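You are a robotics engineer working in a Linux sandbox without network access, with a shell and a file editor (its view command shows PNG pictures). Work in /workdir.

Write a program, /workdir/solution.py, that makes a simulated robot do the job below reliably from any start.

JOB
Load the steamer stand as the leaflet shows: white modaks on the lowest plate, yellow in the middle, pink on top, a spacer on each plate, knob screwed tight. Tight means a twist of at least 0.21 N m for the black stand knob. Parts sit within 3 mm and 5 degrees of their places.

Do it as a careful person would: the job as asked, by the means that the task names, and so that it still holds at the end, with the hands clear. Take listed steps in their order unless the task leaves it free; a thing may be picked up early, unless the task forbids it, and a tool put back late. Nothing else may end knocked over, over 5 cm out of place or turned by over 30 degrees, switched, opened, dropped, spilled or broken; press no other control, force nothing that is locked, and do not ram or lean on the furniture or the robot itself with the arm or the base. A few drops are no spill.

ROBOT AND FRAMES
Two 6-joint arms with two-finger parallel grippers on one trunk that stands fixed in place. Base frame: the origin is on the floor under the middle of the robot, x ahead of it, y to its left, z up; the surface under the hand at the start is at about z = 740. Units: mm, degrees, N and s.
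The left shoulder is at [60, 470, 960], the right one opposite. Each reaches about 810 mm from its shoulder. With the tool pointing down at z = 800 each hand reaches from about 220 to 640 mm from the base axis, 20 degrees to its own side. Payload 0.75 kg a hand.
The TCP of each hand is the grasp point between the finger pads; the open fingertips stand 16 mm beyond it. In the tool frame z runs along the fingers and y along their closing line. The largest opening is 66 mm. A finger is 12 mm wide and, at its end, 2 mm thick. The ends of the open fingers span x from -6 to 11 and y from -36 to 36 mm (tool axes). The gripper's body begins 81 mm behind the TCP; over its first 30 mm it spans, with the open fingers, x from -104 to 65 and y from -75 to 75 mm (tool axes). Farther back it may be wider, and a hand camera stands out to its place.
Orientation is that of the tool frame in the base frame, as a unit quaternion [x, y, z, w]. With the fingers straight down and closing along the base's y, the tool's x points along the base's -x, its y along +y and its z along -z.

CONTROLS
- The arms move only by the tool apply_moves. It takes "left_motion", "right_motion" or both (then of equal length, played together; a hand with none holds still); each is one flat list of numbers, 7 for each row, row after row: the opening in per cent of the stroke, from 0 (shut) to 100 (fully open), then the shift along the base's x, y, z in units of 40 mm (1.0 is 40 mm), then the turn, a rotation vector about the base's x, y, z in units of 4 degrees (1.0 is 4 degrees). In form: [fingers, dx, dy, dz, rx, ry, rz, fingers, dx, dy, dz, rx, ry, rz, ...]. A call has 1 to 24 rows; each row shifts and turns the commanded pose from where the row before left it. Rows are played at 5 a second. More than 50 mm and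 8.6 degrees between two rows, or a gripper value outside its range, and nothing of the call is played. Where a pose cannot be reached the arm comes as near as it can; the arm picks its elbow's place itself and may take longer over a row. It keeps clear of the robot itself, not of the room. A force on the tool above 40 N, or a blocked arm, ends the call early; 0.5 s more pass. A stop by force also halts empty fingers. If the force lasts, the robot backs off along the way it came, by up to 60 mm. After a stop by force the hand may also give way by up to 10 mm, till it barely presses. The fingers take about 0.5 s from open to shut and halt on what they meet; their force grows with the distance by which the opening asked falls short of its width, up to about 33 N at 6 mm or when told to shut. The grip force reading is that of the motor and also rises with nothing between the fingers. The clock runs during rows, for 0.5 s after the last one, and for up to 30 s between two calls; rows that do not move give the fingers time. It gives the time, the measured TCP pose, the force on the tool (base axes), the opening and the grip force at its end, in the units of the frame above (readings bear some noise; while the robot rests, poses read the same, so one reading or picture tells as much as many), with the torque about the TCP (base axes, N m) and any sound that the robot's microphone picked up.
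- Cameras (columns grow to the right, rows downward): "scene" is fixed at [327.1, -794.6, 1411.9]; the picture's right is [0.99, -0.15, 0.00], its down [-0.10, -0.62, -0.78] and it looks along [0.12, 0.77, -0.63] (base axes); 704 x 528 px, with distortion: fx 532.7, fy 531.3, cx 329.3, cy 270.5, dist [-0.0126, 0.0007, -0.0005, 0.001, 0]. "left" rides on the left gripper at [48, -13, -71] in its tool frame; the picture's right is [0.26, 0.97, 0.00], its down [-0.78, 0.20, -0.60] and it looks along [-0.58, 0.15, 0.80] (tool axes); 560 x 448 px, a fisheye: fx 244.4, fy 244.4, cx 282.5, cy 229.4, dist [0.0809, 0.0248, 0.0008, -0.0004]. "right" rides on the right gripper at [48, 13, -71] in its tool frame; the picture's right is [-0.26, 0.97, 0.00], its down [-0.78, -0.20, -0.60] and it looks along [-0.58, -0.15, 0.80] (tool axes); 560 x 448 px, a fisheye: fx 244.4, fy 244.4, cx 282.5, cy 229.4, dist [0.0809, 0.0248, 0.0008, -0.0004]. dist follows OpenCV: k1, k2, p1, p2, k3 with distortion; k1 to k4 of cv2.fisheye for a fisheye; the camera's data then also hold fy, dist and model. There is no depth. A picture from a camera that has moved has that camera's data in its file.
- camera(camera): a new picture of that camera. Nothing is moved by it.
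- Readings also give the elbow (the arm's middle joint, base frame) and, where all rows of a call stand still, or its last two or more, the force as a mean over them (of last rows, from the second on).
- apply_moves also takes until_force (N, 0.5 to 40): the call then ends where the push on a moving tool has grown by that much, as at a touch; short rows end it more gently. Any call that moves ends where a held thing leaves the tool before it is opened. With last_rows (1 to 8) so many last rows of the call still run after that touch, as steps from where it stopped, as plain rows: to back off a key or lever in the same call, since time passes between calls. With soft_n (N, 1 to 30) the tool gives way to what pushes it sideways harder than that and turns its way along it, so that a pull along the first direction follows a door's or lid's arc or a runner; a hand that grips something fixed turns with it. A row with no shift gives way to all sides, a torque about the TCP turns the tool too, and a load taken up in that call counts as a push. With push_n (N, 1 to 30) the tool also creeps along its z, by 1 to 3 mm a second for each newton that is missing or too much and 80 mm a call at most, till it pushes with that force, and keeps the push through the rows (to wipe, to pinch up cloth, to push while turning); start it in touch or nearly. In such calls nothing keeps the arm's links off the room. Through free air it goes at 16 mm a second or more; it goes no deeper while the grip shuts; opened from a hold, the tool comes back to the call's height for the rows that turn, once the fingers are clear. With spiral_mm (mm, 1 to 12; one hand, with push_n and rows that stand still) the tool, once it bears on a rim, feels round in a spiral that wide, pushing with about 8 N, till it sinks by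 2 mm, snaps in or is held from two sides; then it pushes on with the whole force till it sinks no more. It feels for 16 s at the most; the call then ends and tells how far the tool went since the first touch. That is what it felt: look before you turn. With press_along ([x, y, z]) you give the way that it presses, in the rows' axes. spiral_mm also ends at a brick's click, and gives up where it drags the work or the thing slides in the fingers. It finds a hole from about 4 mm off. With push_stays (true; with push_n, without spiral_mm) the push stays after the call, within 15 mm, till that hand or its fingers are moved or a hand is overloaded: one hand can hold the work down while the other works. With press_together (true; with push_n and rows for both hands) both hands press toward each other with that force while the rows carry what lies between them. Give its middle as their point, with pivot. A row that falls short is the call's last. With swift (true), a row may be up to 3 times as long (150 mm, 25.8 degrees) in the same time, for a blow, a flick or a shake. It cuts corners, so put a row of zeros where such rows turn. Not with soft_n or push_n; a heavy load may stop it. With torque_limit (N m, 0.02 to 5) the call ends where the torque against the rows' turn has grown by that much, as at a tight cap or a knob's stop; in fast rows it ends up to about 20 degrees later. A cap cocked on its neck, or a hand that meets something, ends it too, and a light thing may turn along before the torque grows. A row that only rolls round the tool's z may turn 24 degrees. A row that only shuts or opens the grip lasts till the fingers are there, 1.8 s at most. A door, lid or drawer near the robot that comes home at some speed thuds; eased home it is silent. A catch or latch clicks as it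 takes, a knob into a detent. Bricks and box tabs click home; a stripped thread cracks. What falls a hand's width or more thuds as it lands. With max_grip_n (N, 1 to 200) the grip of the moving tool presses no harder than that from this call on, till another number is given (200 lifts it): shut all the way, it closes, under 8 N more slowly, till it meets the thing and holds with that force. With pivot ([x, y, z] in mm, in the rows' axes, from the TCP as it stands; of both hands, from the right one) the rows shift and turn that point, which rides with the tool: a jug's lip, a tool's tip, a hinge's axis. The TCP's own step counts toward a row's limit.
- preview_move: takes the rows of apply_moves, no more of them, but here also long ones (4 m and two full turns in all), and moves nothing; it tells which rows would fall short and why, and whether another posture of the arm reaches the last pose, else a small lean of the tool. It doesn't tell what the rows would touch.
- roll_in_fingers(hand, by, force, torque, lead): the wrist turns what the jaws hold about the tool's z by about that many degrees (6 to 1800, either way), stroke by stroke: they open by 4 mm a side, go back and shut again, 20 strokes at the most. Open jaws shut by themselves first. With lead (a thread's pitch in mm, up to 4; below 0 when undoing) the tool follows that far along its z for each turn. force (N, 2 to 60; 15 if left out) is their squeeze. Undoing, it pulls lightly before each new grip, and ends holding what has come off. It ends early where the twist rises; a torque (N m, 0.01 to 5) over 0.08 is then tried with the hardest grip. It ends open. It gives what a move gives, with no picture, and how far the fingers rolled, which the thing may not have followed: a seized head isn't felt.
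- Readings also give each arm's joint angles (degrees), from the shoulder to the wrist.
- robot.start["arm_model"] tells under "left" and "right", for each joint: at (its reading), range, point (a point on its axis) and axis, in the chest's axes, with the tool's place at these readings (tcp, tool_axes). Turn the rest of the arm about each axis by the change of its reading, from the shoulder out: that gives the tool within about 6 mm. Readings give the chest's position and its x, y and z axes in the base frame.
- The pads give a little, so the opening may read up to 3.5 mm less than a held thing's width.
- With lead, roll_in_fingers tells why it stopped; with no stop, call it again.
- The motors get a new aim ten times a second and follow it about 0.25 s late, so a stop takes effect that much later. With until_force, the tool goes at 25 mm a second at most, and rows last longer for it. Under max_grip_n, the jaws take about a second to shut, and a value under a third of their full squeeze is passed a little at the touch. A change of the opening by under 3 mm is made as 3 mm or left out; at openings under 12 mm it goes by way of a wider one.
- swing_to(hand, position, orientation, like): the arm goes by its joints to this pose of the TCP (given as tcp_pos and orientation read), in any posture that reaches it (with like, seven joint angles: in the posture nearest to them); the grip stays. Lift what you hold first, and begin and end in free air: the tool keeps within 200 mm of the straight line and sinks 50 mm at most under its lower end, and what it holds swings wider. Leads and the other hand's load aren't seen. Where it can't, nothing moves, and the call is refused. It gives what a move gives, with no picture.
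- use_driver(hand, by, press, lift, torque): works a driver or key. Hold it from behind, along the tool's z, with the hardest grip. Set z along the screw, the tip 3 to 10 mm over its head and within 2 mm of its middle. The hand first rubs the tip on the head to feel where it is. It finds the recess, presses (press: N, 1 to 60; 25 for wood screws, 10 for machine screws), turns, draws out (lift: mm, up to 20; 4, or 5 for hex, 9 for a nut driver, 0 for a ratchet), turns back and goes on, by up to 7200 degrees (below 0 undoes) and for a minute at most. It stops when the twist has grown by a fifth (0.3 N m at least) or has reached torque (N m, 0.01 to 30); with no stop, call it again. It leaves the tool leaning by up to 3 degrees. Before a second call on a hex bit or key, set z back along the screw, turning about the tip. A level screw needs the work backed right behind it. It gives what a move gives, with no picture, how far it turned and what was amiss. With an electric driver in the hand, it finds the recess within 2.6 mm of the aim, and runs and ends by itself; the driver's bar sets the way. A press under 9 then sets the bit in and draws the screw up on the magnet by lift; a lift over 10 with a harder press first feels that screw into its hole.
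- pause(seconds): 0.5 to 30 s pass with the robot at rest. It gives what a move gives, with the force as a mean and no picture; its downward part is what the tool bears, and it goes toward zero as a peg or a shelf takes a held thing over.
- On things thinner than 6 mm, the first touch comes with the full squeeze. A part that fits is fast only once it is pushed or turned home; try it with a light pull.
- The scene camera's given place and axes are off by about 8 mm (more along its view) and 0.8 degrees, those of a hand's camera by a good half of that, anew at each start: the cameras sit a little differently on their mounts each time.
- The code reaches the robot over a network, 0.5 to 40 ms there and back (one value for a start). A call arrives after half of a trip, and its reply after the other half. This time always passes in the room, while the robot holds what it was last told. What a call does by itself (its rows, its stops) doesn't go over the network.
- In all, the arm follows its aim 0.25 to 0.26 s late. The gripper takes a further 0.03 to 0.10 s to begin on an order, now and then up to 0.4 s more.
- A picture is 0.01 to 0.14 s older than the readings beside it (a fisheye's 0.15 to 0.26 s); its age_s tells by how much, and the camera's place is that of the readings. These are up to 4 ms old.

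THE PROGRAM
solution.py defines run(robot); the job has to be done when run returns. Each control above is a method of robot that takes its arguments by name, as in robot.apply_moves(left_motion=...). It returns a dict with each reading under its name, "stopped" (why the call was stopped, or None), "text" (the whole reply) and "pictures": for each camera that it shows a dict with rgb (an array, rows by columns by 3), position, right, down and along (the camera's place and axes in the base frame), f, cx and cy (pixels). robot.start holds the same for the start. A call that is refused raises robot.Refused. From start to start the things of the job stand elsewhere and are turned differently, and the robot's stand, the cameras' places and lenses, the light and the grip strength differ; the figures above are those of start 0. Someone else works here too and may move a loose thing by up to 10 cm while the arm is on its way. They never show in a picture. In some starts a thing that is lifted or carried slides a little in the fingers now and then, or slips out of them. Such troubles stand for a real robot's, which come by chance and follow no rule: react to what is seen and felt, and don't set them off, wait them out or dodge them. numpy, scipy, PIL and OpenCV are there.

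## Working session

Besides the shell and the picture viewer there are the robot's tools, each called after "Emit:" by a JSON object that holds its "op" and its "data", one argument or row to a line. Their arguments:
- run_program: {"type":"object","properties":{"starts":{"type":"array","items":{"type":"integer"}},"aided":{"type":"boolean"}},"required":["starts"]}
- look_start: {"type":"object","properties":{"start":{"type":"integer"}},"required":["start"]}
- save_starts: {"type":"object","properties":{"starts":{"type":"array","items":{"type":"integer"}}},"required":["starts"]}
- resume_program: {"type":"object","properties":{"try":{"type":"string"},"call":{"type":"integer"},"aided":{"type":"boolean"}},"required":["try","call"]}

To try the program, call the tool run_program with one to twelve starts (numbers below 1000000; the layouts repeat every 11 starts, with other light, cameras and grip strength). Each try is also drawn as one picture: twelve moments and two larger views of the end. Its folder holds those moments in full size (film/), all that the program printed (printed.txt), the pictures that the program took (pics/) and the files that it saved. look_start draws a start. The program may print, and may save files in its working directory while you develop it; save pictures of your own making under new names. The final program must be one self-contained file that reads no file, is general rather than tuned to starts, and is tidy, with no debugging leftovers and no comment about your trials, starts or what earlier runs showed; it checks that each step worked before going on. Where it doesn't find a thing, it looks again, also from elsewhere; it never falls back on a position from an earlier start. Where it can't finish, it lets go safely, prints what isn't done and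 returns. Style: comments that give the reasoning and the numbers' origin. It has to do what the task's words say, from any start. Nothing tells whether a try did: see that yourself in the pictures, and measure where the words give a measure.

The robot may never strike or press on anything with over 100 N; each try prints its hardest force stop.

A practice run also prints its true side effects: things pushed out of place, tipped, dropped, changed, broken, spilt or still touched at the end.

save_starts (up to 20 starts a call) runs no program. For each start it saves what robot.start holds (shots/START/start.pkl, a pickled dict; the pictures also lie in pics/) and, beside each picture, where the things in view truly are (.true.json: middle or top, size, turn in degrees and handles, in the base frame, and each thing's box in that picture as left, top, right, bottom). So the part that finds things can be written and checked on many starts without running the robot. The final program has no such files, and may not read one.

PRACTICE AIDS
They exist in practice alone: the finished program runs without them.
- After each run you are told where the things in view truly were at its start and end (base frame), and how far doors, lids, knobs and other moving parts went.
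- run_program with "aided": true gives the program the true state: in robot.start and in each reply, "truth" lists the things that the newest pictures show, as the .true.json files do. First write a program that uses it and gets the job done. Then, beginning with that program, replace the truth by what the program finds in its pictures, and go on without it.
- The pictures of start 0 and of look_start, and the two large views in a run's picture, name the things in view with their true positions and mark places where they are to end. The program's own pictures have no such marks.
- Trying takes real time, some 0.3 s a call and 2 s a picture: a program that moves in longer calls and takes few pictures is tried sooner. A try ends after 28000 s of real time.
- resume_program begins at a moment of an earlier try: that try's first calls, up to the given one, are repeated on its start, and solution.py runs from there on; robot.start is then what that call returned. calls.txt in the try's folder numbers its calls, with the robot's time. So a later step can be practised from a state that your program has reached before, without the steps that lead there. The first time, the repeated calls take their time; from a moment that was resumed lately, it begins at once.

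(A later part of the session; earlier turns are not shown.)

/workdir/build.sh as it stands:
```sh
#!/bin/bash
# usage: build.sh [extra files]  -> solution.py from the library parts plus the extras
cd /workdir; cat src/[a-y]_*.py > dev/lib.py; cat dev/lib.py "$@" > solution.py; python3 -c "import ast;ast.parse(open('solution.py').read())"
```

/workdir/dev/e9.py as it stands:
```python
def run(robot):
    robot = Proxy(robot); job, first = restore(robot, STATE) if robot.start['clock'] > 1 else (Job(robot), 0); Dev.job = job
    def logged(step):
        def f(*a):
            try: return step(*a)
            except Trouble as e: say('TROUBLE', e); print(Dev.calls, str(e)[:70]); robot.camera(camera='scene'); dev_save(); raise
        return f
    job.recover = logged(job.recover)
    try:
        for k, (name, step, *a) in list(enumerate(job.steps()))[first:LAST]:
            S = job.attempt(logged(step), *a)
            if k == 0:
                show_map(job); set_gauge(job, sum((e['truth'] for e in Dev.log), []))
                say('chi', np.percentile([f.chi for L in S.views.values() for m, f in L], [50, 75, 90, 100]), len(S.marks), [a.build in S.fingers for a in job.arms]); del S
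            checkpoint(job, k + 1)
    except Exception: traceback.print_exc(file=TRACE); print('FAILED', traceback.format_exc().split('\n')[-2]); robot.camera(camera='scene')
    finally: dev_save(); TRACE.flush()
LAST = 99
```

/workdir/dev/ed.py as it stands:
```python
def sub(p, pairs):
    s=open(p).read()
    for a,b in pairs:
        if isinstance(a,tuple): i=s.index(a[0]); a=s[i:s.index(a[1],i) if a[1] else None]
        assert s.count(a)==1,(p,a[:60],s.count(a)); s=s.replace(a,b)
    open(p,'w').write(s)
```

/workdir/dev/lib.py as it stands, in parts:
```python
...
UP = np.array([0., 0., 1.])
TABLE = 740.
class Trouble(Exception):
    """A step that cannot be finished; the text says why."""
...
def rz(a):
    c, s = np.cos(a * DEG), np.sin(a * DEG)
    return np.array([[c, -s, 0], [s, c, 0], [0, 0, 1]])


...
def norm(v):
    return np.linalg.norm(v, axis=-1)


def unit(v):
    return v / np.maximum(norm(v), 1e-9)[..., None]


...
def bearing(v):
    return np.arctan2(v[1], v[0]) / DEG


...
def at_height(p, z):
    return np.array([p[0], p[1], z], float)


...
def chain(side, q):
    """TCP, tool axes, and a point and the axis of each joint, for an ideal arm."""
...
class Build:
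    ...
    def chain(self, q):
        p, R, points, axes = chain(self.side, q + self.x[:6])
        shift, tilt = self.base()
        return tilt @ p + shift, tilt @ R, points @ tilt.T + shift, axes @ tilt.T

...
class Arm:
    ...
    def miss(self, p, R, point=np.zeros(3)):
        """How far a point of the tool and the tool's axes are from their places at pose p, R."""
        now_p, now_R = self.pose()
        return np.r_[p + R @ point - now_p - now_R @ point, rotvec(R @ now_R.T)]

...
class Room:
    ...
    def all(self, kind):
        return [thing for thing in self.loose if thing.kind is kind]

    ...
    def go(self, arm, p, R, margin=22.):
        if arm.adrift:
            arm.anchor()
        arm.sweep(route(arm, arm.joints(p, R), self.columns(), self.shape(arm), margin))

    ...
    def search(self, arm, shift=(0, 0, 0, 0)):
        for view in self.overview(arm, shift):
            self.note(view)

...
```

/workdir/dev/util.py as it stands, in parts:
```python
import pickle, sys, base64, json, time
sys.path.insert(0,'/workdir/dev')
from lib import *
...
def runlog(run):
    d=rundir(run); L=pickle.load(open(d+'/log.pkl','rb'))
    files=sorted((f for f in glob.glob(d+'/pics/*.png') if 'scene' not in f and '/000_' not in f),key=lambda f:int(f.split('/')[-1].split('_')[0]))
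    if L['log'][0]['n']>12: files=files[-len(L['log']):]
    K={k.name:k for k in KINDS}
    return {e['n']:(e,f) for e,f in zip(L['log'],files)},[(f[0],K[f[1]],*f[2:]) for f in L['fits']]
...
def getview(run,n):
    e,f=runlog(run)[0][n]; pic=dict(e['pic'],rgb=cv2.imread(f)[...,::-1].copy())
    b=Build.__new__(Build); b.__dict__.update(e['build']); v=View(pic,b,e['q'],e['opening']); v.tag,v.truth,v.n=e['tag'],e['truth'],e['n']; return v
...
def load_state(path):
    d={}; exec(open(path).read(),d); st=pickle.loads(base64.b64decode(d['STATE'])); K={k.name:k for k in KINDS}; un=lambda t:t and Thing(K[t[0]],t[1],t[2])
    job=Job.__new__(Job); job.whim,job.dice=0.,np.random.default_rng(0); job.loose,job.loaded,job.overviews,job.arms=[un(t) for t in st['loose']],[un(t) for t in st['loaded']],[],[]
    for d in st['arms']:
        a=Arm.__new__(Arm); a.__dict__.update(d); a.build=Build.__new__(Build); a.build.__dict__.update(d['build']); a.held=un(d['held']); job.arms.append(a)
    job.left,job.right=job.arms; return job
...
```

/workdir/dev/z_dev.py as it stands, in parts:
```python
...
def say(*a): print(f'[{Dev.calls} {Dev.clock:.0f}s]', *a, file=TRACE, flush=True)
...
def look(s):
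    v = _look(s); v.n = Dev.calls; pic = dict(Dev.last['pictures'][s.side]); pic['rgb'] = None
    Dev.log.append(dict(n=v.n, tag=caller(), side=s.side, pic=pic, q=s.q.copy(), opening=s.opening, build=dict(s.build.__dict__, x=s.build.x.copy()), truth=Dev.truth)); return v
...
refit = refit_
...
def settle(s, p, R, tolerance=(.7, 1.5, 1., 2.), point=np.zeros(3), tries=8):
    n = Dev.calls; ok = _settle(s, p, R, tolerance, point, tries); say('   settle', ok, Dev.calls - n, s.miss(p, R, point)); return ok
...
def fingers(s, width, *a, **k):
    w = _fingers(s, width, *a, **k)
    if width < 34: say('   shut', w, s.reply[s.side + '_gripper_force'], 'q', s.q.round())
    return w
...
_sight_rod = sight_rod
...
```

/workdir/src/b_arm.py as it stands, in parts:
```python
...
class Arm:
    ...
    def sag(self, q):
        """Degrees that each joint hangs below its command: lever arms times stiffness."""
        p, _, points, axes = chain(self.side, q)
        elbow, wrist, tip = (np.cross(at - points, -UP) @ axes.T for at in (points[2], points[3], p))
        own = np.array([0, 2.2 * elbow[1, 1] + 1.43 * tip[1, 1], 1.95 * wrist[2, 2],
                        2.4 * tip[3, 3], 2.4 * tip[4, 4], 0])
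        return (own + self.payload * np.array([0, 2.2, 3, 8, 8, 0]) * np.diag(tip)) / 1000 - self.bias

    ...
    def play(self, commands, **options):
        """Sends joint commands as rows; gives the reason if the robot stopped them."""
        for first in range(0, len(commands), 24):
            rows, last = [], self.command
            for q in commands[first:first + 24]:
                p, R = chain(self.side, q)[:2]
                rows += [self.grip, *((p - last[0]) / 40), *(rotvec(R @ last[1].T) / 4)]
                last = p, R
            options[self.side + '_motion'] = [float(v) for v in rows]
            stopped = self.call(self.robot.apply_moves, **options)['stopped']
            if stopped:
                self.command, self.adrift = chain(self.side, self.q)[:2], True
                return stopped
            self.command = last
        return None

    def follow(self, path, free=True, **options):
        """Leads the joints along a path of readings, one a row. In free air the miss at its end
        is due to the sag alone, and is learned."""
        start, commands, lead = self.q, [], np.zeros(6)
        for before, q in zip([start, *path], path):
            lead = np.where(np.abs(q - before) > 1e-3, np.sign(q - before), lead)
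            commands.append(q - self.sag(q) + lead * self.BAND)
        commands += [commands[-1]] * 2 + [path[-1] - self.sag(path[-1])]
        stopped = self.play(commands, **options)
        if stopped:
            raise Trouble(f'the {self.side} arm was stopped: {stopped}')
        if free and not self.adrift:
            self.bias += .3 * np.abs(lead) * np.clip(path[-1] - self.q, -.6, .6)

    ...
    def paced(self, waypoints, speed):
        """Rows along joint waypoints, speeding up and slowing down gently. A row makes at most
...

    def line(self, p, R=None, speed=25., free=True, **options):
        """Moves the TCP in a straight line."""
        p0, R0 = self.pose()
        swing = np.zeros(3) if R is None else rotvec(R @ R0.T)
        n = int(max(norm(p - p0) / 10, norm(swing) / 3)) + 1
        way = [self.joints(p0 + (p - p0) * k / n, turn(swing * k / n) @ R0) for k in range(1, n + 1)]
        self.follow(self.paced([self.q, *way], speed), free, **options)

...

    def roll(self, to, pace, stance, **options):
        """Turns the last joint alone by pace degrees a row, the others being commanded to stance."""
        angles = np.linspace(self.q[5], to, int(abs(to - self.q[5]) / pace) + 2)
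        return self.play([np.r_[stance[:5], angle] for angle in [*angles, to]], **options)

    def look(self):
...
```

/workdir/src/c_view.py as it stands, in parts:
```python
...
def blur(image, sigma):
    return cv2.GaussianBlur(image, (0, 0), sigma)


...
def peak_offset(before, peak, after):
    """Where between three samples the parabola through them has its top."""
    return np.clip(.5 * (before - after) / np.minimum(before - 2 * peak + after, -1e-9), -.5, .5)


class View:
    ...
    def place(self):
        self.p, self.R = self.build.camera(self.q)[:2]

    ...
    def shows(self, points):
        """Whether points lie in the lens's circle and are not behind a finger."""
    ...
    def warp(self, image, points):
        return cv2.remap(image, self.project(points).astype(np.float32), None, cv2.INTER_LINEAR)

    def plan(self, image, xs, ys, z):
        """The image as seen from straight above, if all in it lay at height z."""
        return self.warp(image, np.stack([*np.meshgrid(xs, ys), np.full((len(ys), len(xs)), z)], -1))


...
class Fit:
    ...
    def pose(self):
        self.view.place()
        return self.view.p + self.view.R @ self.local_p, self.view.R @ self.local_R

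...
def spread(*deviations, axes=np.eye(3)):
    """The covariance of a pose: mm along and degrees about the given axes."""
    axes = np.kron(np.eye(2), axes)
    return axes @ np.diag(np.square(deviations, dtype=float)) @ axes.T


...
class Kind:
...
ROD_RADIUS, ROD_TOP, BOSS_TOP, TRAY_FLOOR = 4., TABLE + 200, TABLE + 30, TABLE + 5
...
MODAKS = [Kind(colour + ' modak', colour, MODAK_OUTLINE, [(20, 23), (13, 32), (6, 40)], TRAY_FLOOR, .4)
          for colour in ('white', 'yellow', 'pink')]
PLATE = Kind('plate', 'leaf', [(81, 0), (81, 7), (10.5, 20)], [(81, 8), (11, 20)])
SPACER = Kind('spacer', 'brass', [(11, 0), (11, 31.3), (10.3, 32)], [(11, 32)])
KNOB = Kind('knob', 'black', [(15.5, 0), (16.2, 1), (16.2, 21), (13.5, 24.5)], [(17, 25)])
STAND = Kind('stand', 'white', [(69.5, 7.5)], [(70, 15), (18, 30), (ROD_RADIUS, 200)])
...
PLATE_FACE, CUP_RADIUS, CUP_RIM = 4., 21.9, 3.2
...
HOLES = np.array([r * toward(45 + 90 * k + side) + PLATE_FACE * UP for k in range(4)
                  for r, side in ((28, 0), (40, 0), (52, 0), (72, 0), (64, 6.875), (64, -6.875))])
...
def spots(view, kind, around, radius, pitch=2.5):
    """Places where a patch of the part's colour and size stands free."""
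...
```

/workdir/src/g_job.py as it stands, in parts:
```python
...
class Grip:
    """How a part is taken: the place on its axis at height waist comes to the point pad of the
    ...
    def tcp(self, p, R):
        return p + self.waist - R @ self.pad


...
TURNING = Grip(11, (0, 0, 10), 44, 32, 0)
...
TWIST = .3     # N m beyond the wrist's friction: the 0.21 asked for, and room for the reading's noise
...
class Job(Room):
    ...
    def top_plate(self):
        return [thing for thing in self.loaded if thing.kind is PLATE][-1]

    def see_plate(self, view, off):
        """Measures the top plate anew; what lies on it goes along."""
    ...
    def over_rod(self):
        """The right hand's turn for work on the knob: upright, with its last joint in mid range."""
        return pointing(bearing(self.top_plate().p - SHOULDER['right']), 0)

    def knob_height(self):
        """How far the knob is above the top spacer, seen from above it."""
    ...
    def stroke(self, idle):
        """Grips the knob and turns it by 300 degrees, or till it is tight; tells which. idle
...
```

View /workdir/v/m.png

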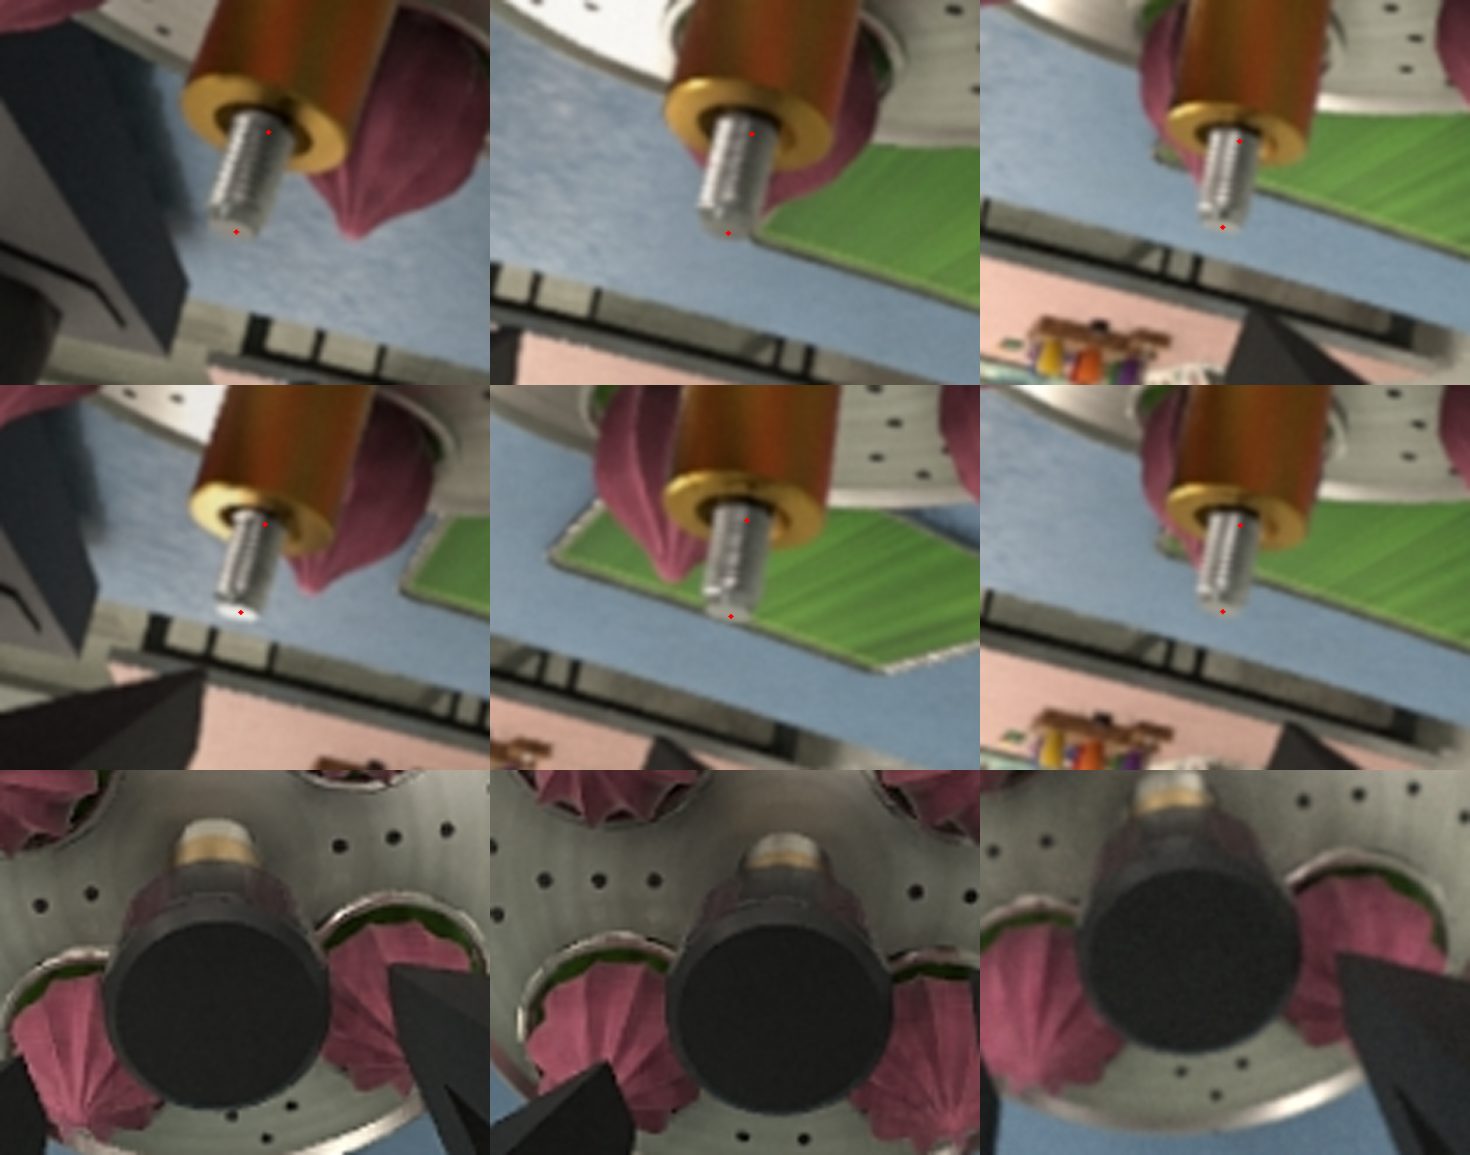

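```bash
cd /workdir && cat > dev/t62.py <<'E'
from util import *
def sight(view, p, radius, low, high, reach=10., pitch=.2, amb=1.3):
    view.place()
    across = np.cross(UP, unit(at_height(p - view.p, 0)))
    s, width = np.arange(-reach - radius, reach + radius, pitch), int(2 * radius / pitch)
    axis = at_height(p, 0) + np.arange(low, high, .7)[:, None] * UP
    rows = axis[view.shows(axis + (radius+2) * across) & view.shows(axis - (radius+2) * across)]
    if len(rows) < 10: return None, 0
    strip = cv2.GaussianBlur(view.warp(view.rgb, rows[:, None] + s[:, None] * across), (0, 0), 1.2, sigmaY=3)
    edges = np.sqrt(norm(np.gradient(strip, axis=1))).mean(0) ** 2
    score = np.sqrt(edges[:-width] * edges[width:])
    k = 1 + score[1:-1].argmax()
    o=np.abs(np.arange(len(score)) - k) > 1.5 / pitch
    ratio= score[k] / score[o].max() if o.any() else 9
    centre = p + across * (s[k] + radius + pitch * peak_offset(*score[k - 1:k + 2]))
    return centre, ratio
import re
for s in 1,3,5,8,10:
    run=f'026_start{s}'; job=load_state(f'/workdir/runs/{run}/state_10.py'); p=job.all(STAND)[0].p
    c10=int(re.search(r'\[(\d+) \d+s\] CHECKPOINT 10',open(f'/workdir/runs/{run}/trace.txt').read())[1])
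    for n,(e,f) in runlog(run)[0].items():
        if n>c10 and 'locate_rod' in e['tag']:
            v=getview(run,n); ac=np.cross(UP, unit(at_height(p - v.p, 0)))
            a,ra=sight(v,p,11,896,924); 
            if a is None: print(s,n,'none'); continue
            b,rb=sight(v,a,4,928,938.5,2.); c,rc=sight(v,p,4,928,938.5); d,rd=sight(v,a,4,932,940,2.)
            print(s,n,'spacer %5.2f (%.1f)'%((a-p)@ac,ra),'rod near',None if b is None else '%5.2f'%((b-p)@ac),None if d is None else '%5.2f'%((d-p)@ac),'wide',None if c is None else '%5.2f (%.1f)'%((c-p)@ac,rc), 'at %.0f'%bearing(ac))
E
cd dev && python t62.py
```

```text
1 579 spacer -0.25 (7.3) rod near -0.03 -0.14 wide -6.35 (1.0) at -12
1 581 spacer -0.59 (2.6) rod near -0.39 -0.36 wide -0.39 (1.9) at 8
1 583 spacer -0.96 (4.8) rod near -0.44 -0.45 wide -0.44 (1.4) at 27
1 585 spacer -0.82 (2.7) rod near -0.55 -0.58 wide -0.55 (1.0) at 17
1 587 spacer -0.18 (8.6) rod near  1.20 -0.19 wide  1.37 (1.3) at -2
1 602 spacer -0.16 (6.7) rod near  0.01 -0.12 wide  0.01 (1.0) at -11
1 604 spacer -0.44 (2.8) rod near -0.31 -0.32 wide -0.31 (2.0) at 8
1 606 spacer -1.00 (5.3) rod near -0.52 -0.54 wide -0.52 (1.1) at 26
1 608 spacer -0.91 (1.5) rod near -0.63 -0.70 wide -0.64 (1.1) at 17
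1 610 spacer -0.25 (7.5) rod near  1.11 -0.31 wide  1.28 (1.1) at -1
1 625 spacer -1.03 (4.9) rod near -0.62 -0.64 wide -0.62 (1.8) at 39
1 627 spacer -0.49 (2.3) rod near -0.09 -0.06 wide -0.10 (1.8) at 57
1 629 spacer  0.09 (3.1) rod near  1.31  0.00 wide -3.66 (1.0) at 76
1 631 spacer -0.16 (2.9) rod near  0.64  0.94 wide  0.61 (1.6) at 67
3 546 spacer  0.35 (4.3) rod near -0.02 -0.11 wide -0.02 (1.4) at -13
3 548 spacer  0.51 (9.1) rod near  0.28  0.37 wide  0.27 (1.6) at 8
3 550 spacer -0.31 (4.1) rod near -0.07 -0.11 wide -0.07 (1.6) at 27
5 559 spacer -0.17 (3.0) rod near -0.17 -0.20 wide -0.17 (1.8) at 43
5 561 spacer  0.25 (2.2) rod near  0.22  0.23 wide  0.21 (1.5) at 63
5 563 spacer  0.18 (2.7) rod near -0.19 -0.24 wide  5.02 (1.0) at 81
5 565 spacer  0.32 (3.0) rod near  0.68  0.13 wide  0.70 (1.4) at 71
8 554 spacer  0.08 (4.4) rod near -0.12 -0.14 wide -0.12 (1.2) at 41
8 556 spacer  0.55 (2.1) rod near  0.46  0.46 wide  0.46 (1.6) at 63
8 558 spacer  0.32 (4.0) rod near  1.63 -0.19 wide  4.20 (1.3) at 84
8 560 spacer  0.14 (2.5) rod near  0.39 -0.37 wide  4.84 (1.1) at 72
8 562 spacer  0.20 (3.2) rod near  0.04  0.16 wide  0.04 (1.6) at 52
8 577 spacer  0.27 (4.5) rod near  0.08  0.07 wide  0.08 (1.5) at 41
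8 579 spacer  0.62 (2.0) rod near  0.47  0.46 wide  0.47 (1.8) at 63
8 581 spacer -0.42 (3.6) rod near  0.84 -0.75 wide  3.80 (1.3) at 83
8 583 spacer  0.14 (2.3) rod near  0.38  0.39 wide  4.97 (1.2) at 72
8 585 spacer -0.06 (3.1) rod near -0.28 -0.23 wide -0.28 (1.7) at 52
8 600 spacer  0.57 (2.7) rod near  0.39  0.24 wide  0.39 (1.1) at -14
8 602 spacer  0.76 (3.1) rod near  0.37  0.45 wide  0.38 (2.0) at 7
8 604 spacer  0.21 (4.2) rod near  0.14  0.11 wide  0.14 (1.2) at 28
8 606 spacer  1.38 (1.5) rod near  0.18  0.16 wide -8.09 (1.2) at 17
8 608 spacer  0.65 (7.3) rod near -0.42 -0.38 wide  4.08 (1.0) at -3
8 623 spacer  0.63 (3.5) rod near  0.28  0.21 wide  0.29 (1.1) at -13
8 625 spacer  1.04 (3.1) rod near  0.57  0.58 wide  0.57 (2.0) at 8
8 627 spacer  0.34 (4.6) rod near  0.28  0.28 wide  0.28 (1.2) at 28
8 629 spacer  1.37 (1.7) rod near  0.12  0.15 wide -7.96 (1.3) at 17
8 631 spacer  0.76 (6.5) rod near -0.28  0.09 wide  4.39 (1.2) at -4
8 646 spacer  0.12 (5.1) rod near -0.07 -0.07 wide -0.07 (1.2) at 39
8 648 spacer  1.11 (1.9) rod near  0.98  0.97 wide  0.98 (1.6) at 62
8 650 spacer  0.66 (3.5) rod near  1.93 -0.15 wide  4.89 (1.2) at 83
8 652 spacer -0.85 (2.4) rod near -0.70 -0.91 wide -0.69 (1.2) at 72
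8 654 spacer -0.27 (2.6) rod near -0.52 -0.39 wide -0.53 (1.5) at 51
8 670 spacer  0.15 (1.5) rod near -0.21 -0.27 wide -0.21 (2.4) at -29
8 672 spacer  0.72 (5.3) rod near  0.32  0.16 wide  0.33 (1.1) at -7
8 674 spacer  0.98 (1.9) rod near  0.24  0.20 wide  0.24 (1.9) at 13
8 676 spacer  0.94 (3.9) rod near  0.15  0.01 wide  0.15 (1.0) at 2
8 678 spacer  0.49 (2.6) rod near -0.09 -0.05 wide -0.09 (2.9) at -18
10 559 spacer  0.25 (3.6) rod near  0.16  0.14 wide  0.16 (1.5) at 41
10 561 spacer  0.40 (1.7) rod near  0.22  0.20 wide  0.22 (1.6) at 62
10 563 spacer  0.40 (2.8) rod near  0.04 -0.03 wide  0.04 (1.1) at 81
10 565 spacer  0.09 (2.7) rod near  0.28  0.13 wide  0.28 (1.2) at 71
10 567 spacer -0.02 (3.9) rod near  0.07  0.01 wide  0.07 (2.2) at 51
```

```bash
cd /workdir && grep -h -- "-> placed" runs/026_start*/trace.txt | sed 's/.*placed//' | python -c "
import sys,re,numpy as np
E=[];T=[]
for l in sys.stdin:
    m=re.findall(r'\[([^\]]*)\]',l); e=np.array(m[0].split(),float); t=np.array(m[1].split(),float) if len(m)>1 else e*np.nan; E.append(e);T.append(t)
E=np.array(E);T=np.array(T); np.set_printoptions(precision=1,suppress=True,linewidth=200)
print(np.sort(np.hypot(*E[:,:2].T))); print(np.sort(np.hypot(*T[:,:2].T))); d=(T-E)[:,:2]; ok=np.hypot(*d.T)<5; print(np.nanstd(d[ok],0),np.nanmean(d[ok],0)); print(np.sort(np.hypot(*d.T)))
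"; grep -h -- "-> placed" runs/026_start10/trace.txt | cut -c1-100; cat src/e_plan.py | sed -n 1,125p
```

```text
[0.1 0.1 0.2 0.2 0.3 0.3 0.3 0.3 0.3 0.3 0.3 0.3 0.4 0.4 0.4 0.4 0.4 0.4 0.5 0.5 0.6 0.6 0.6 0.7 0.7 0.7 0.8 0.8 0.8 0.8 0.8 0.8 0.8 0.8 0.9 0.9 0.9 0.9 0.9 0.9 0.9 0.9 1.  1.  1.  1.1 1.1 1.1 1.1
 1.2 1.3 1.3 1.4 1.4 1.4 1.5 1.6 1.6 1.6 1.8]
[0.2 0.3 0.3 0.3 0.4 0.4 0.4 0.4 0.4 0.4 0.5 0.5 0.5 0.5 0.5 0.5 0.5 0.6 0.7 0.7 0.7 0.8 0.8 0.9 1.  1.  1.  1.1 1.1 1.2 1.2 1.2 1.2 1.2 1.2 1.2 1.2 1.2 1.2 1.3 1.3 1.3 1.3 1.3 1.4 1.4 1.5 1.5 1.6
 1.8 1.8 1.9 2.  2.  2.1 2.5 2.7 5.9 7.8 8.3]
[0.5 0.5] [0.1 0.1]
[0.  0.1 0.1 0.2 0.2 0.2 0.2 0.3 0.3 0.3 0.3 0.3 0.4 0.4 0.4 0.4 0.5 0.5 0.5 0.5 0.5 0.5 0.5 0.5 0.5 0.6 0.6 0.6 0.6 0.6 0.6 0.6 0.6 0.7 0.7 0.7 0.7 0.7 0.7 0.7 0.8 0.8 0.8 0.8 0.8 0.9 0.9 0.9 0.9
 0.9 1.  1.  1.  1.2 1.2 1.2 1.2 5.3 8.1 9.2]
[143 350s]  -> placed [-0.6 -0.6  0.2] True TRUE [-1.1 -0.4  0. ] tilt 0
[167 396s]  -> placed [-0.1 -1.  -0. ] True TRUE [-1.  -0.8  0. ] tilt 0
[187 437s]  -> placed [-0.4 -1.5  0.1] True TRUE [-0.8 -1.8  0. ] tilt 0
[214 489s]  -> placed [-0.  -0.3  0.1] True TRUE [-0.1 -0.3  0. ] tilt 0
[300 664s]  -> placed [ 0.2  0.1 -0.2] True TRUE [ 0.2 -0.4  0. ] tilt 0
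[322 707s]  -> placed [ 0.2  0.2 -0.1] True TRUE [ 0.6 -0.4  0. ] tilt 0
[344 749s]  -> placed [ 0.7 -1.4  0.1] True TRUE [ 1.1 -2.2  0. ] tilt 0
[364 788s]  -> placed [ 0.1 -1.1  0. ] True TRUE [ 0.6 -1.7  0. ] tilt 0
[485 1026s]  -> placed [ 0.9  1.2 -0.1] True TRUE [1.7 2.1 0. ] tilt 0
[510 1074s]  -> placed [-0.1 -0.   0.1] True TRUE [ 0.2 -1.2  0. ] tilt 0
[534 1118s]  -> placed [0.3 0.7 0.2] True TRUE [0.8 0.9 0. ] tilt 0
[556 1164s]  -> placed [0.6 0.7 0.1] True TRUE [0.3 1.5 0. ] tilt 0


# ------------------------------------------------------------------ planning
# Obstacles are upright columns (x, y, radius, top); the hand is a cloud of points.

def box_points(x, y, z, pitch=12.):
    """Points on the faces of a box, given by its three spans."""
    axes = [np.linspace(low, high, int(np.ceil((high - low) / pitch)) + 1) for low, high in (x, y, z)]
    grid = np.stack(np.meshgrid(*axes), -1).reshape(-1, 3)
    return grid[np.any((grid == grid.min(0)) | (grid == grid.max(0)), 1)]


def finger_points():
    """The finger on the +y side with the jaws shut: a wedge that widens and thickens from its tip."""
    points = []
    for back in (0, 5, 10, 16, 23, 31, 40, 50, 60, 70, 82, 94):
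        across = np.linspace(max(-2.5 - .35 * back, -30), 9 + .22 * back, 2 + back // 14)
        points += [(x, y, 16 - back) for x in across
                   for y in np.linspace(.1 * back, min(2.5 + .42 * back, 27), 2 + back // 40)]
    return np.array(points)


def hand_points(side):
    """Rail, motor, wrist, the housing on the -x side and the fisheye on its stalk (tool frame)."""
    right = np.vstack([box_points((-21, 21), (-76, 76), (-105, -80)),
                       *(ring(31, z, 16) for z in range(-93, -147, -13)),
                       box_points((-33, 33), (-33, 33), (-230, -146), 22),
                       box_points((-106, -32), (-22, 22), (-146, -101), 15),
                       box_points((43, 66), (0, 26), (-100, -77)),
                       box_points((20, 40), (7, 19), (-106, -88)),
                       box_points((20, 34), (-12, 7), (-106, -93))])
    return right if side == 'right' else right * [1, -1, 1]


FINGER, HANDS = finger_points(), {side: hand_points(side) for side in SHOULDER}
TRUNK_FRONT, TRUNK_TOP = 215., 855.   # the robot's own base beside the table, with 15 mm to spare


def hand_shape(side, opening, carried=()):
    finger = FINGER + [0, opening / 2, 0]
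    return np.vstack([HANDS[side], finger, finger * [1, -1, 1], np.reshape(carried, (-1, 3))])


def gap(points, columns):
    """The least distance from the points to the columns and the robot's base, up to 40 mm."""
    least = np.maximum(points[:, 0] - TRUNK_FRONT, points[:, 2] - TRUNK_TOP).min()
    columns = np.reshape(columns, (-1, 4))
    low, high, reach = points.min(0), points.max(0), columns[:, 2:3] + 40
    near = columns[np.all((columns[:, :2] + reach > low[:2]) & (columns[:, :2] - reach < high[:2]), 1)
                   & (columns[:, 3] + 40 > low[2])]
    if len(near):
        x, y, z = points[points[:, 2] < near[:, 3].max() + 40].T[:, :, None]
        out, over = np.hypot(x - near[:, 0], y - near[:, 1]) - near[:, 2], z - near[:, 3]
        least = np.where((out > 0) & (over > 0), np.hypot(out, over), np.maximum(out, over)).min(initial=least)
    return min(least, 40.)


def strain(q):
    """How bad a posture is: nought for an easy one, one at the edge of what works. Near full
    stretch friction reads as a large force, a straight wrist cannot be steered, and folded up
    the arm meets its own base."""
    if q is None:
        return np.inf
    excess = [(60 - q[2]) / 24, (q[2] - 130) / 18, (q[1] - 60) / 9.5, (28 - q[4]) / 22, (q[4] - 108) / 14,
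              (abs(q[3]) - 145) / 23, (abs(q[5]) - 145) / 23]
    return max(0, *excess) ** 2


def hardship(arm, p, R, rise, shape, columns):
    """How bad it is to come straight down by rise to a pose: one is the edge of what works, be
    it by strain or by coming within 4 mm of something."""
    cost = max(strain(arm.build.joints(p + z * UP, R)) for z in np.linspace(0, rise, 2 + int(rise / 70)))
    return cost if cost > 1 else cost + (max(0, 16 - gap(shape @ R.T + p, columns)) / 12) ** 2


def route(arm, goal, columns, shape, margin=22.):
    """Joint waypoints to the goal that keep hand and forearm clear: the shortest way through
    places above the start and the goal and through postures with the arm drawn in."""
    def room(q):
        p, R, points, axes = arm.build.chain(q)
        forearm = np.linspace(points[2], points[3], 12)[:, None] + np.outer([-30, 0, 30], axes[1]) - 40 * UP
        cloud = np.vstack([shape @ R.T + p, *forearm])
        return min(gap(cloud, columns), cloud[:, 2].min() - TABLE)

    def lifted(q):
        """Postures above q and to its sides, drawn in toward the shoulder where the arm is too short."""
        p, R = arm.build.tool(q)
        inward = unit(at_height(SHOULDER[arm.side] - p, 0))
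        for z, aside in itertools.product((830, 900, 985, 1030), (0, -45, 45)):
            for back in (0, 25, 50, 90) if z > p[2] + 20 else ():
                above = arm.build.joints(at_height(p, z) + back * inward + aside * np.cross(UP, inward), R)
                if strain(above) < 1.5 and np.abs(above - q).max() < 150:
                    yield above
                    break

    def clear(a, b):
        # Close to its ends the way may be as tight as they are.
        for q in np.linspace(a, b, int(np.abs((b - a) / [1, 1, 1.5, 4, 3, 5]).max()) + 2)[1:]:
            p = arm.build.tool(q)[0]
            if room(q) < min(margin, *(least - 2 + norm(p - end) / 6 for end, least in ends)):
                return False
        return True

    ends = [(arm.build.tool(q)[0], room(q)) for q in (arm.q, goal)]
    drawn_in = [np.r_[swing, bend, q[3:]] for q in (arm.q, goal) for bend in ((0, 90), (-25, 105))
                for swing in (arm.q[0], goal[0], 0)]
    nodes = [goal, arm.q, *lifted(arm.q), *lifted(goal), *drawn_in]
    length = norm((np.array(nodes)[:, None] - nodes) * [8, 8, 6, 2, 3, 1]) + 10
    queue, reached = [(0., 0., [1, 1])], set()
    while queue:
        _, so_far, way = heapq.heappop(queue)
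        if way[-1] in reached or not clear(nodes[way[-2]], nodes[way[-1]]):
            continue
        if way[-1] == 0:
            return [nodes[k] for k in way[1:]]
        reached.add(way[-1])
        for k, more in enumerate(length[way[-1]]):
            heapq.heappush(queue, (so_far + more + length[k, 0], so_far + more, way + [k]))
    if margin > 12:
        return route(arm, goal, columns, shape, margin - 7)
    raise Trouble(f'the {arm.side} arm finds no free way')
```

```bash
cd /workdir && cat dev/ed.py && cat > /tmp/p1.py <<'E'
import sys; sys.path.insert(0,'/workdir/dev')
from ed import sub
sub('/workdir/src/b_arm.py', [
("""                self.command, self.adrift = chain(self.side, self.q)[:2], True
""", """                self.command, self.adrift = chain(self.side, self.q - self.sag(self.q))[:2], True
"""),
('''        """Sends joint commands as rows; gives the reason if the robot stopped them."""
''', '''        """Sends joint commands as rows. After a stop the arm holds its place, under a command that
        can only be guessed."""
'''),
("""                return stopped
            self.command = last
        return None
""", """                raise Trouble(f'the {self.side} arm was stopped: {stopped}')
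            self.command = last
"""),
("""        stopped = self.play(commands, **options)
        if stopped:
            raise Trouble(f'the {self.side} arm was stopped: {stopped}')
""", """        self.play(commands)
"""),
("def follow(self, path, free=True, **options):", "def follow(self, path, free=True):"),
("def line(self, p, R=None, speed=25., free=True, **options):", "def line(self, p, R=None, speed=25., free=True):"),
("self.follow(self.paced([self.q, *way], speed), free, **options)", "self.follow(self.paced([self.q, *way], speed), free)"),
("def roll(self, to, pace, stance, **options):", "def roll(self, to, pace, stance):"),
('''the others being commanded to stance."""
''', '''the others being commanded to stance.
        Gives the twist then read about the vertical."""
'''),
("""        return self.play([np.r_[stance[:5], angle] for angle in [*angles, to]], **options)
""", """        self.play([np.r_[stance[:5], angle] for angle in angles[1:]])
        return self.reply[self.side + '_moment'][2]
"""),
])
E
grep -n "play(\|follow(\|\.line(.*=" src/*.py | grep -v "free=\|speed=" | head -20
```

```text
def sub(p, pairs):
    s=open(p).read()
    for a,b in pairs:
        if isinstance(a,tuple): i=s.index(a[0]); a=s[i:s.index(a[1],i) if a[1] else None]
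        assert s.count(a)==1,(p,a[:60],s.count(a)); s=s.replace(a,b)
    open(p,'w').write(s)
src/b_arm.py:59:    def play(self, commands, **options):
src/b_arm.py:83:        stopped = self.play(commands, **options)
src/b_arm.py:114:        self.follow(self.paced([self.q, *way], speed), free, **options)
src/b_arm.py:119:        self.follow(self.paced([self.q, *fine], speed))
src/b_arm.py:139:        self.follow([self.q + step * k / n for k in range(1, n + 1)], free)
src/b_arm.py:163:        self.follow(list(path), False)
src/b_arm.py:168:        return self.play([np.r_[stance[:5], angle] for angle in [*angles, to]], **options)
src/b_arm.py:178:        self.play([self.q - self.sag(self.q)] * rows, **options)
src/g_job.py:222:        arm.follow(arm.paced([arm.q] + [arm.joints(*pose(p, swing)) for p in track[1:]], 8), False)
```

```bash
cd /workdir && python - <<'E'
s=open('/tmp/p1.py').read()
s=s.replace("""        self.play([np.r_[stance[:5], angle] for angle in angles[1:]])""","""        self.play([np.r_[stance[:5], angle] for angle in [*angles, to]])""")
s+='''
sub('/workdir/src/c_view.py', [
("KNOB = Kind('knob', 'black', [(15.5, 0), (16.2, 1), (16.2, 21), (13.5, 24.5)], [(17, 25)])",
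 "KNOB = Kind('knob', 'black', [(15.5, 1.4), (16.2, 2.4), (16.2, 22.5), (13.5, 26)], [(17, 26)])"),
("def detect(view, kind, radius=400.):", \'\'\'def seek_plate(view, p, R, reach=30):
    """The pose within reach mm and degrees at which a plate's holes lie on the darkest spots.
    This finds a plate again whose cups are covered."""
    t = np.arange(-reach - 75, reach + 75.1, .5)
    gray = view.plan(view.gray, p[0] + t, p[1] + t, p[2] + PLATE_FACE)
    fine, wide = blur(gray, 2), blur(gray, 4.4)
    dark, n, trials = np.clip((wide - fine) / (wide + 10), 0, .03), 4 * reach + 1, []
    for swing in range(-reach, reach + 1):
        score = sum(dark[j:j + n, i:i + n] for i, j in np.rint(2 * (HOLES @ R.T @ rz(-swing) + 75)[:, :2]).astype(int))
        trials.append((score.max(), swing, *np.unravel_index(score.argmax(), score.shape)))
    _, swing, j, i = max(trials)
    return p + [i / 2 - reach, j / 2 - reach, 0], rz(swing) @ R


def detect(view, kind, radius=400.):\'\'\'),
(("def sight_rod(view, p, low", None), \'\'\'def sight_post(view, p, radius, low, high, reach=10., pitch=.2):
    """Shifts p sideways, by up to reach mm, to where the axis of an upright cylinder shows; or
    None. The rod's chrome takes any colour, so it is told by two long edges its width apart."""
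    across = np.cross(UP, unit(at_height(p - view.p, 0)))
    s, width = np.arange(-reach - radius, reach + radius, pitch), round(2 * radius / pitch)
    axis = at_height(p, 0) + np.arange(low, high, .7)[:, None] * UP
    rows = axis[view.shows(axis + (radius + 2) * across) & view.shows(axis - (radius + 2) * across)]
    if len(rows) < 8:
        return None
    strip = cv2.GaussianBlur(view.warp(view.rgb, rows[:, None] + s[:, None] * across), (0, 0), 1.2, sigmaY=3)
    edges = np.sqrt(norm(np.gradient(strip, axis=1))).mean(0) ** 2
    score = np.sqrt(edges[:-width] * edges[width:])
    k = 1 + score[1:-1].argmax()
    if score[k] < 1.3 * score[np.abs(np.arange(len(score)) - k) > reach / 6 / pitch + 6].max(initial=0):
        return None
    return p + across * (s[k] + radius + pitch * peak_offset(*score[k - 1:k + 2]))
\'\'\'.replace("reach / 6 / pitch + 6","1.5 / pitch")),
])
sub('/workdir/src/g_job.py', [
("KNOB: Grip(14, ", "KNOB: Grip(15, "),
("KNOB_REST = ROD_TOP - 6.5 ", "KNOB_REST = ROD_TOP - 7 "),
(("    def locate_rod(self, R):", "    def put_on_rod"), \'\'\'    def sight_rod(self, view):
        """A point in line with the rod, or None. Above the last spacer too little of the rod shows to
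        pick it out of the background, so that spacer leads the way."""
        p, seat = self.all(STAND)[0].p, self.seat()
        if seat < ROD_TOP - 20:
            return sight_post(view, p, ROD_RADIUS, max(seat + 4, ROD_TOP - 80), ROD_TOP - 1.5)
        p = sight_post(view, p, SPACER.radius, seat - 30, seat - 2)
        return p if p is None else sight_post(view, p, ROD_RADIUS, seat + 6, ROD_TOP, 1.2)

    def locate_rod(self, R):
        """Where the rod stands, from views to both sides of it with the hand turned as for threading.
        Three lines of sight that fan out have to meet; each further view allows a little more."""
        arm, stand, ahead, lines = self.left, self.all(STAND)[0], unit(at_height(R[:, 2], 0)), []
        for side, back, allowed in (35, 10, 0), (0, 10, 0), (-35, 10, .6), (-20, 30, .6), (20, 30, .9):
            self.go(arm, at_height(stand.p, ROD_TOP + 35) + side * np.cross(UP, ahead) - back * ahead, R, 15)
            view = arm.look()
            p = self.sight_rod(view)
            if p is not None:
                normal = np.cross(UP, unit(at_height(p - view.p, 0)))
                lines.append([*normal[:2], normal @ p])
            for n in range(len(lines), 2, -1):
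                for some in map(np.array, itertools.combinations(lines, n)):
                    place, _, _, fan = np.linalg.lstsq(some[:, :2], some[:, 2], rcond=None)
                    if fan[1] > .25 and np.abs(some @ [*place, -1]).max() < allowed * (1 + n - len(lines) / 1) ** 0:
                        stand.p = at_height(place, TABLE)
                        return stand.p
        raise Trouble('the rod is not where it was')

\'\'\'.replace(" * (1 + n - len(lines) / 1) ** 0","")),
(("    def see_plate(self, view, off):", "    def cup_error"), \'\'\'    def see_plate(self, view, off):
        """Measures the top plate anew; the stand and what lies on the plate go along."""
        plate = self.top_plate()
        fit = refit(view, PLATE, plate.p, plate.R, spread(off, off, off, .7, .7, off), off + 3)
        if not fit or fit.holes < 8:
            other = refit(view, PLATE, *seek_plate(view, plate.p, plate.R), spread(2, 2, 2, .7, .7, 2), 4)
            fit = other if other and other.holes >= 8 else fit
        if not fit:
            raise Trouble('the plate is not where it was')
        p, R = fit.pose()
        for thing in self.all(STAND) + self.loaded:
            if thing.kind not in MODAKS and thing is not plate:
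                thing.p = at_height(p, thing.p[2])
            elif thing.p[2] > plate.p[2]:
                thing.p = p + R @ ((thing.p - plate.p) @ plate.R)
        plate.p, plate.R = p, R

\'\'\'),
("[1.9] * 8", "[1.7] * 8"),
(("    def stroke(self, idle):", "        arm.line(arm.pose()[0] + 35 * UP"), \'\'\'    def stroke(self, friction):
        """Grips the knob and turns it by 300 degrees, or till two readings in a row show it tight;
        tells which. On the spacer its twist grows by about .01 N m a degree, so a long step cannot
        overdo it. The shoulder presses a little, which keeps the stand from turning along."""
        arm, twists = self.right, [0., 0.]
        if abs(arm.fingers(0, 5) - TURNING.width) > 4:
            raise Trouble('the fingers did not shut on the knob')
        stance = arm.q - arm.sag(arm.q)
        while arm.q[5] < 145 and min(twists[-2:]) < TWIST:
            step = 5 if twists[-1] > .12 else 25
            twists.append(arm.roll(min(arm.q[5] + step, 150), 8, stance + [0, .7, 0, 0, 0, 0]) - friction)
            if arm.opening < TURNING.width - 5:
                raise Trouble('the knob has left the fingers')
        arm.roll(arm.q[5], 8, stance)
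        arm.fingers(TURNING.opening, 3)
        return min(twists[-2:]) >= TWIST

    def tighten(self):
        """The last joint turns the knob while the others hold their place: roll_in_fingers lets the
        soft arm sink with each stroke. The grip is low enough for the knob's whole way down. Rolling
        back with open fingers tells how much of a twist reading is the wrist's own friction."""
        arm, R, frictions = self.right, self.over_rod(), []
        arm.fingers(TURNING.opening, 3, max_grip_n=200)
        self.knob_height()
        p = TURNING.tcp(at_height(self.top_plate().p, self.seat() - KNOB.height + 2), R)
        arm.line(p + 5 * UP, R, 12)
        for _ in range(12):
            frictions.append(-arm.roll(-150, 20, arm.q - arm.sag(arm.q)))
            if not arm.settle(p, rz(-arm.miss(p, R)[5]) @ R, (1., 2., 1., 20), TURNING.pad):
                raise Trouble('the hand does not get to the knob')
            if self.stroke(np.median(frictions)):
                break
        else:
            raise Trouble('the knob does not get tight')
\'\'\'),
("for tries in range(8):", "for tries in range(10):"),
])
sub('/workdir/dev/z_dev.py', [
(("_sight_rod = sight_rod", "def true_cup"), \'\'\'_sight_rod = Job.sight_rod
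def sight_rod(s, view):
    p = s.all(STAND)[0].p; r = _sight_rod(s, view); ac = np.cross(UP, unit(at_height(p - view.p, 0))); say('   rod', None if r is None else '%.2f at %.0f' % ((r - p) @ ac, bearing(ac))); return r
Job.sight_rod = sight_rod
\'\'\'),
])
'''
exec(s)
E
./build.sh && cat > dev/t63.py <<'E'
from util import *
import re
for run,ns in (('026_start8',(790,807,705)),('026_start1',(658,761,787,576,574)),('026_start10',(679,556,554,483,485,141))):
    job=load_state(f'/workdir/runs/{run}/state_10.py')
    for n in ns:
        if n not in runlog(run)[0]: continue
        v=getview(run,n); F=[f for f in runlog(run)[1] if f[0]==n and f[1] is PLATE]
        if not F: continue
        _,k,p,R,prior,reach,tag=F[0]; f0=refit(v,PLATE,p,R,prior,reach)
        for d,a in ((0,0),(15,10),(-20,-20)):
            t=time.time(); q,Q=seek_plate(v,p+[d,-d/2,0],rz(a)@R); t=time.time()-t; f=refit(v,PLATE,q,Q,spread(2,2,2,.7,.7,2),4)
            print(run,n,tag,f0 and f0.holes,'seek',q-p,'%.0f'%bearing((Q@R.T)[:,0]),f and (f.holes,f.pose()[0]),'%.2fs'%t)
for s in 1,3,5,8,10:
    run=f'026_start{s}'
    for n,(e,f) in runlog(run)[0].items():
        if 'knob_height' in e['tag']:
            F=[f for f in runlog(run)[1] if f[0]==n and f[1] is KNOB]
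            if F: _,k,p,R,prior,reach,tag=F[0]; f=refit(getview(run,n),KNOB,p,R,prior,reach); print(s,n,f and ((f.pose()[0]-p)[2]+4, f.share))
E
cd dev && python t63.py
```

```text
026_start8 790 see_plate<knob_height None seek [-4.  -0.5  0. ] -5 (np.int64(21), array([311.74, -24.92, 873.77])) 0.02s
026_start8 790 see_plate<knob_height None seek [-4.  -0.5  0. ] -5 (np.int64(21), array([311.74, -24.92, 873.77])) 0.02s
026_start8 790 see_plate<knob_height None seek [-4.  -0.5  0. ] -5 (np.int64(21), array([311.74, -24.92, 873.77])) 0.03s
026_start8 807 see_plate<knob_height None seek [-4.  -0.5  0. ] -5 (np.int64(21), array([311.75, -25.08, 874.09])) 0.03s
026_start8 807 see_plate<knob_height None seek [-4.  -0.5  0. ] -5 (np.int64(21), array([311.75, -25.08, 874.09])) 0.02s
026_start8 807 see_plate<knob_height None seek [-4.  -0.5  0. ] -5 (np.int64(21), array([311.75, -25.08, 874.09])) 0.02s
026_start8 705 see_plate<knob_height 18 seek [-0.5 -1.   0. ] -0 (np.int64(18), array([316.34, -22.96, 874.3 ])) 0.03s
026_start8 705 see_plate<knob_height 18 seek [-0.5 -1.   0. ] -0 (np.int64(18), array([316.34, -22.96, 874.3 ])) 0.03s
026_start8 705 see_plate<knob_height 18 seek [-0.5 -1.   0. ] -0 (np.int64(18), array([316.34, -22.96, 874.3 ])) 0.02s
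026_start1 658 see_plate<knob_height 18 seek [-0.5  0.5  0. ] 0 (np.int64(18), array([314.45, -18.35, 873.54])) 0.03s
026_start1 658 see_plate<knob_height 18 seek [-0.5  0.5  0. ] 0 (np.int64(18), array([314.45, -18.35, 873.54])) 0.03s
026_start1 658 see_plate<knob_height 18 seek [-0.5  0.5  0. ] 0 (np.int64(18), array([314.45, -18.35, 873.54])) 0.03s
026_start1 761 see_plate<knob_height 18 seek [-4.5 13.   0. ] -10 (np.int64(18), array([308.67,  -6.59, 873.82])) 0.03s
026_start1 761 see_plate<knob_height 18 seek [-4.5 13.   0. ] -10 (np.int64(18), array([308.67,  -6.59, 873.82])) 0.02s
026_start1 761 see_plate<knob_height 18 seek [-4.5 13.   0. ] -10 (np.int64(18), array([308.67,  -6.59, 873.82])) 0.02s
026_start1 787 see_plate<knob_height 15 seek [ 1. -2.  0.] -2 (np.int64(15), array([308.52,  -7.9 , 873.79])) 0.03s
026_start1 787 see_plate<knob_height 15 seek [ 1. -2.  0.] -2 (np.int64(15), array([308.52,  -7.9 , 873.79])) 0.03s
026_start1 787 see_plate<knob_height 15 seek [ 1. -2.  0.] -2 (np.int64(15), array([308.52,  -7.9 , 873.79])) 0.02s
026_start1 576 see_plate<carry_modak 11 seek [0. 0. 0.] 1 (np.int64(12), array([314.82, -17.54, 873.86])) 0.02s
026_start1 576 see_plate<carry_modak 11 seek [0. 0. 0.] 1 (np.int64(12), array([314.82, -17.54, 873.86])) 0.03s
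026_start1 576 see_plate<carry_modak 11 seek [0. 0. 0.] 1 (np.int64(12), array([314.82, -17.54, 873.86])) 0.02s
026_start10 679 see_plate<knob_height 21 seek [ 1.  -0.5  0. ] -1 (np.int64(21), array([313.64, -17.02, 874.19])) 0.02s
026_start10 679 see_plate<knob_height 21 seek [ 1.  -0.5  0. ] -1 (np.int64(21), array([313.64, -17.02, 874.19])) 0.02s
026_start10 679 see_plate<knob_height 21 seek [ 1.  -0.5  0. ] -1 (np.int64(21), array([313.64, -17.02, 874.19])) 0.03s
026_start10 556 see_plate<carry_modak 18 seek [ 0.5 -0.5  0. ] -1 (np.int64(18), array([313.49, -16.94, 874.47])) 0.03s
026_start10 556 see_plate<carry_modak 18 seek [ 0.5 -0.5  0. ] -1 (np.int64(18), array([313.49, -16.94, 874.47])) 0.03s
026_start10 556 see_plate<carry_modak 18 seek [ 0.5 -0.5  0. ] -1 (np.int64(18), array([313.49, -16.94, 874.47])) 0.03s
026_start10 485 see_plate<carry_modak 15 seek [ 0.5 -1.   0. ] 0 (np.int64(15), array([313.87, -16.24, 874.35])) 0.03s
026_start10 485 see_plate<carry_modak 15 seek [ 0.5 -1.   0. ] 0 (np.int64(15), array([313.87, -16.24, 874.35])) 0.03s
026_start10 485 see_plate<carry_modak 15 seek [ 0.5 -1.   0. ] 0 (np.int64(15), array([313.87, -16.24, 874.35])) 0.03s
1 658 (np.float64(7.638216880644677), np.float64(0.7499992500007501))
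1 761 (np.float64(1.4593222313933438), np.float64(0.7307683313620537))
1 787 (np.float64(0.7514047112317712), np.float64(0.7656242343757657))
3 577 (np.float64(8.742571373359965), np.float64(0.8124991875008125))
3 644 (np.float64(1.0554566665725815), np.float64(0.8437491562508438))
5 592 (np.float64(7.659915535125037), np.float64(0.7343742656257344))
5 700 (np.float64(1.74923533043318), np.float64(0.8333323456801829))
5 712 (np.float64(0.33055878861853216), np.float64(0.7031242968757032))
8 705 (np.float64(8.462513963729066), np.float64(0.8281241718758282))
10 593 (np.float64(7.5191822107188955), np.float64(0.5937494062505938))
10 679 (np.float64(-0.12805227057822322), np.float64(0.5937494062505938))
```

```bash
cd /workdir && ./build.sh dev/z_dev.py dev/e9.py && python -c "import ast;ast.parse(open('solution.py').read())" && python -m pyflakes dev/lib.py 2>/dev/null | head
```

```text
(no output)
```

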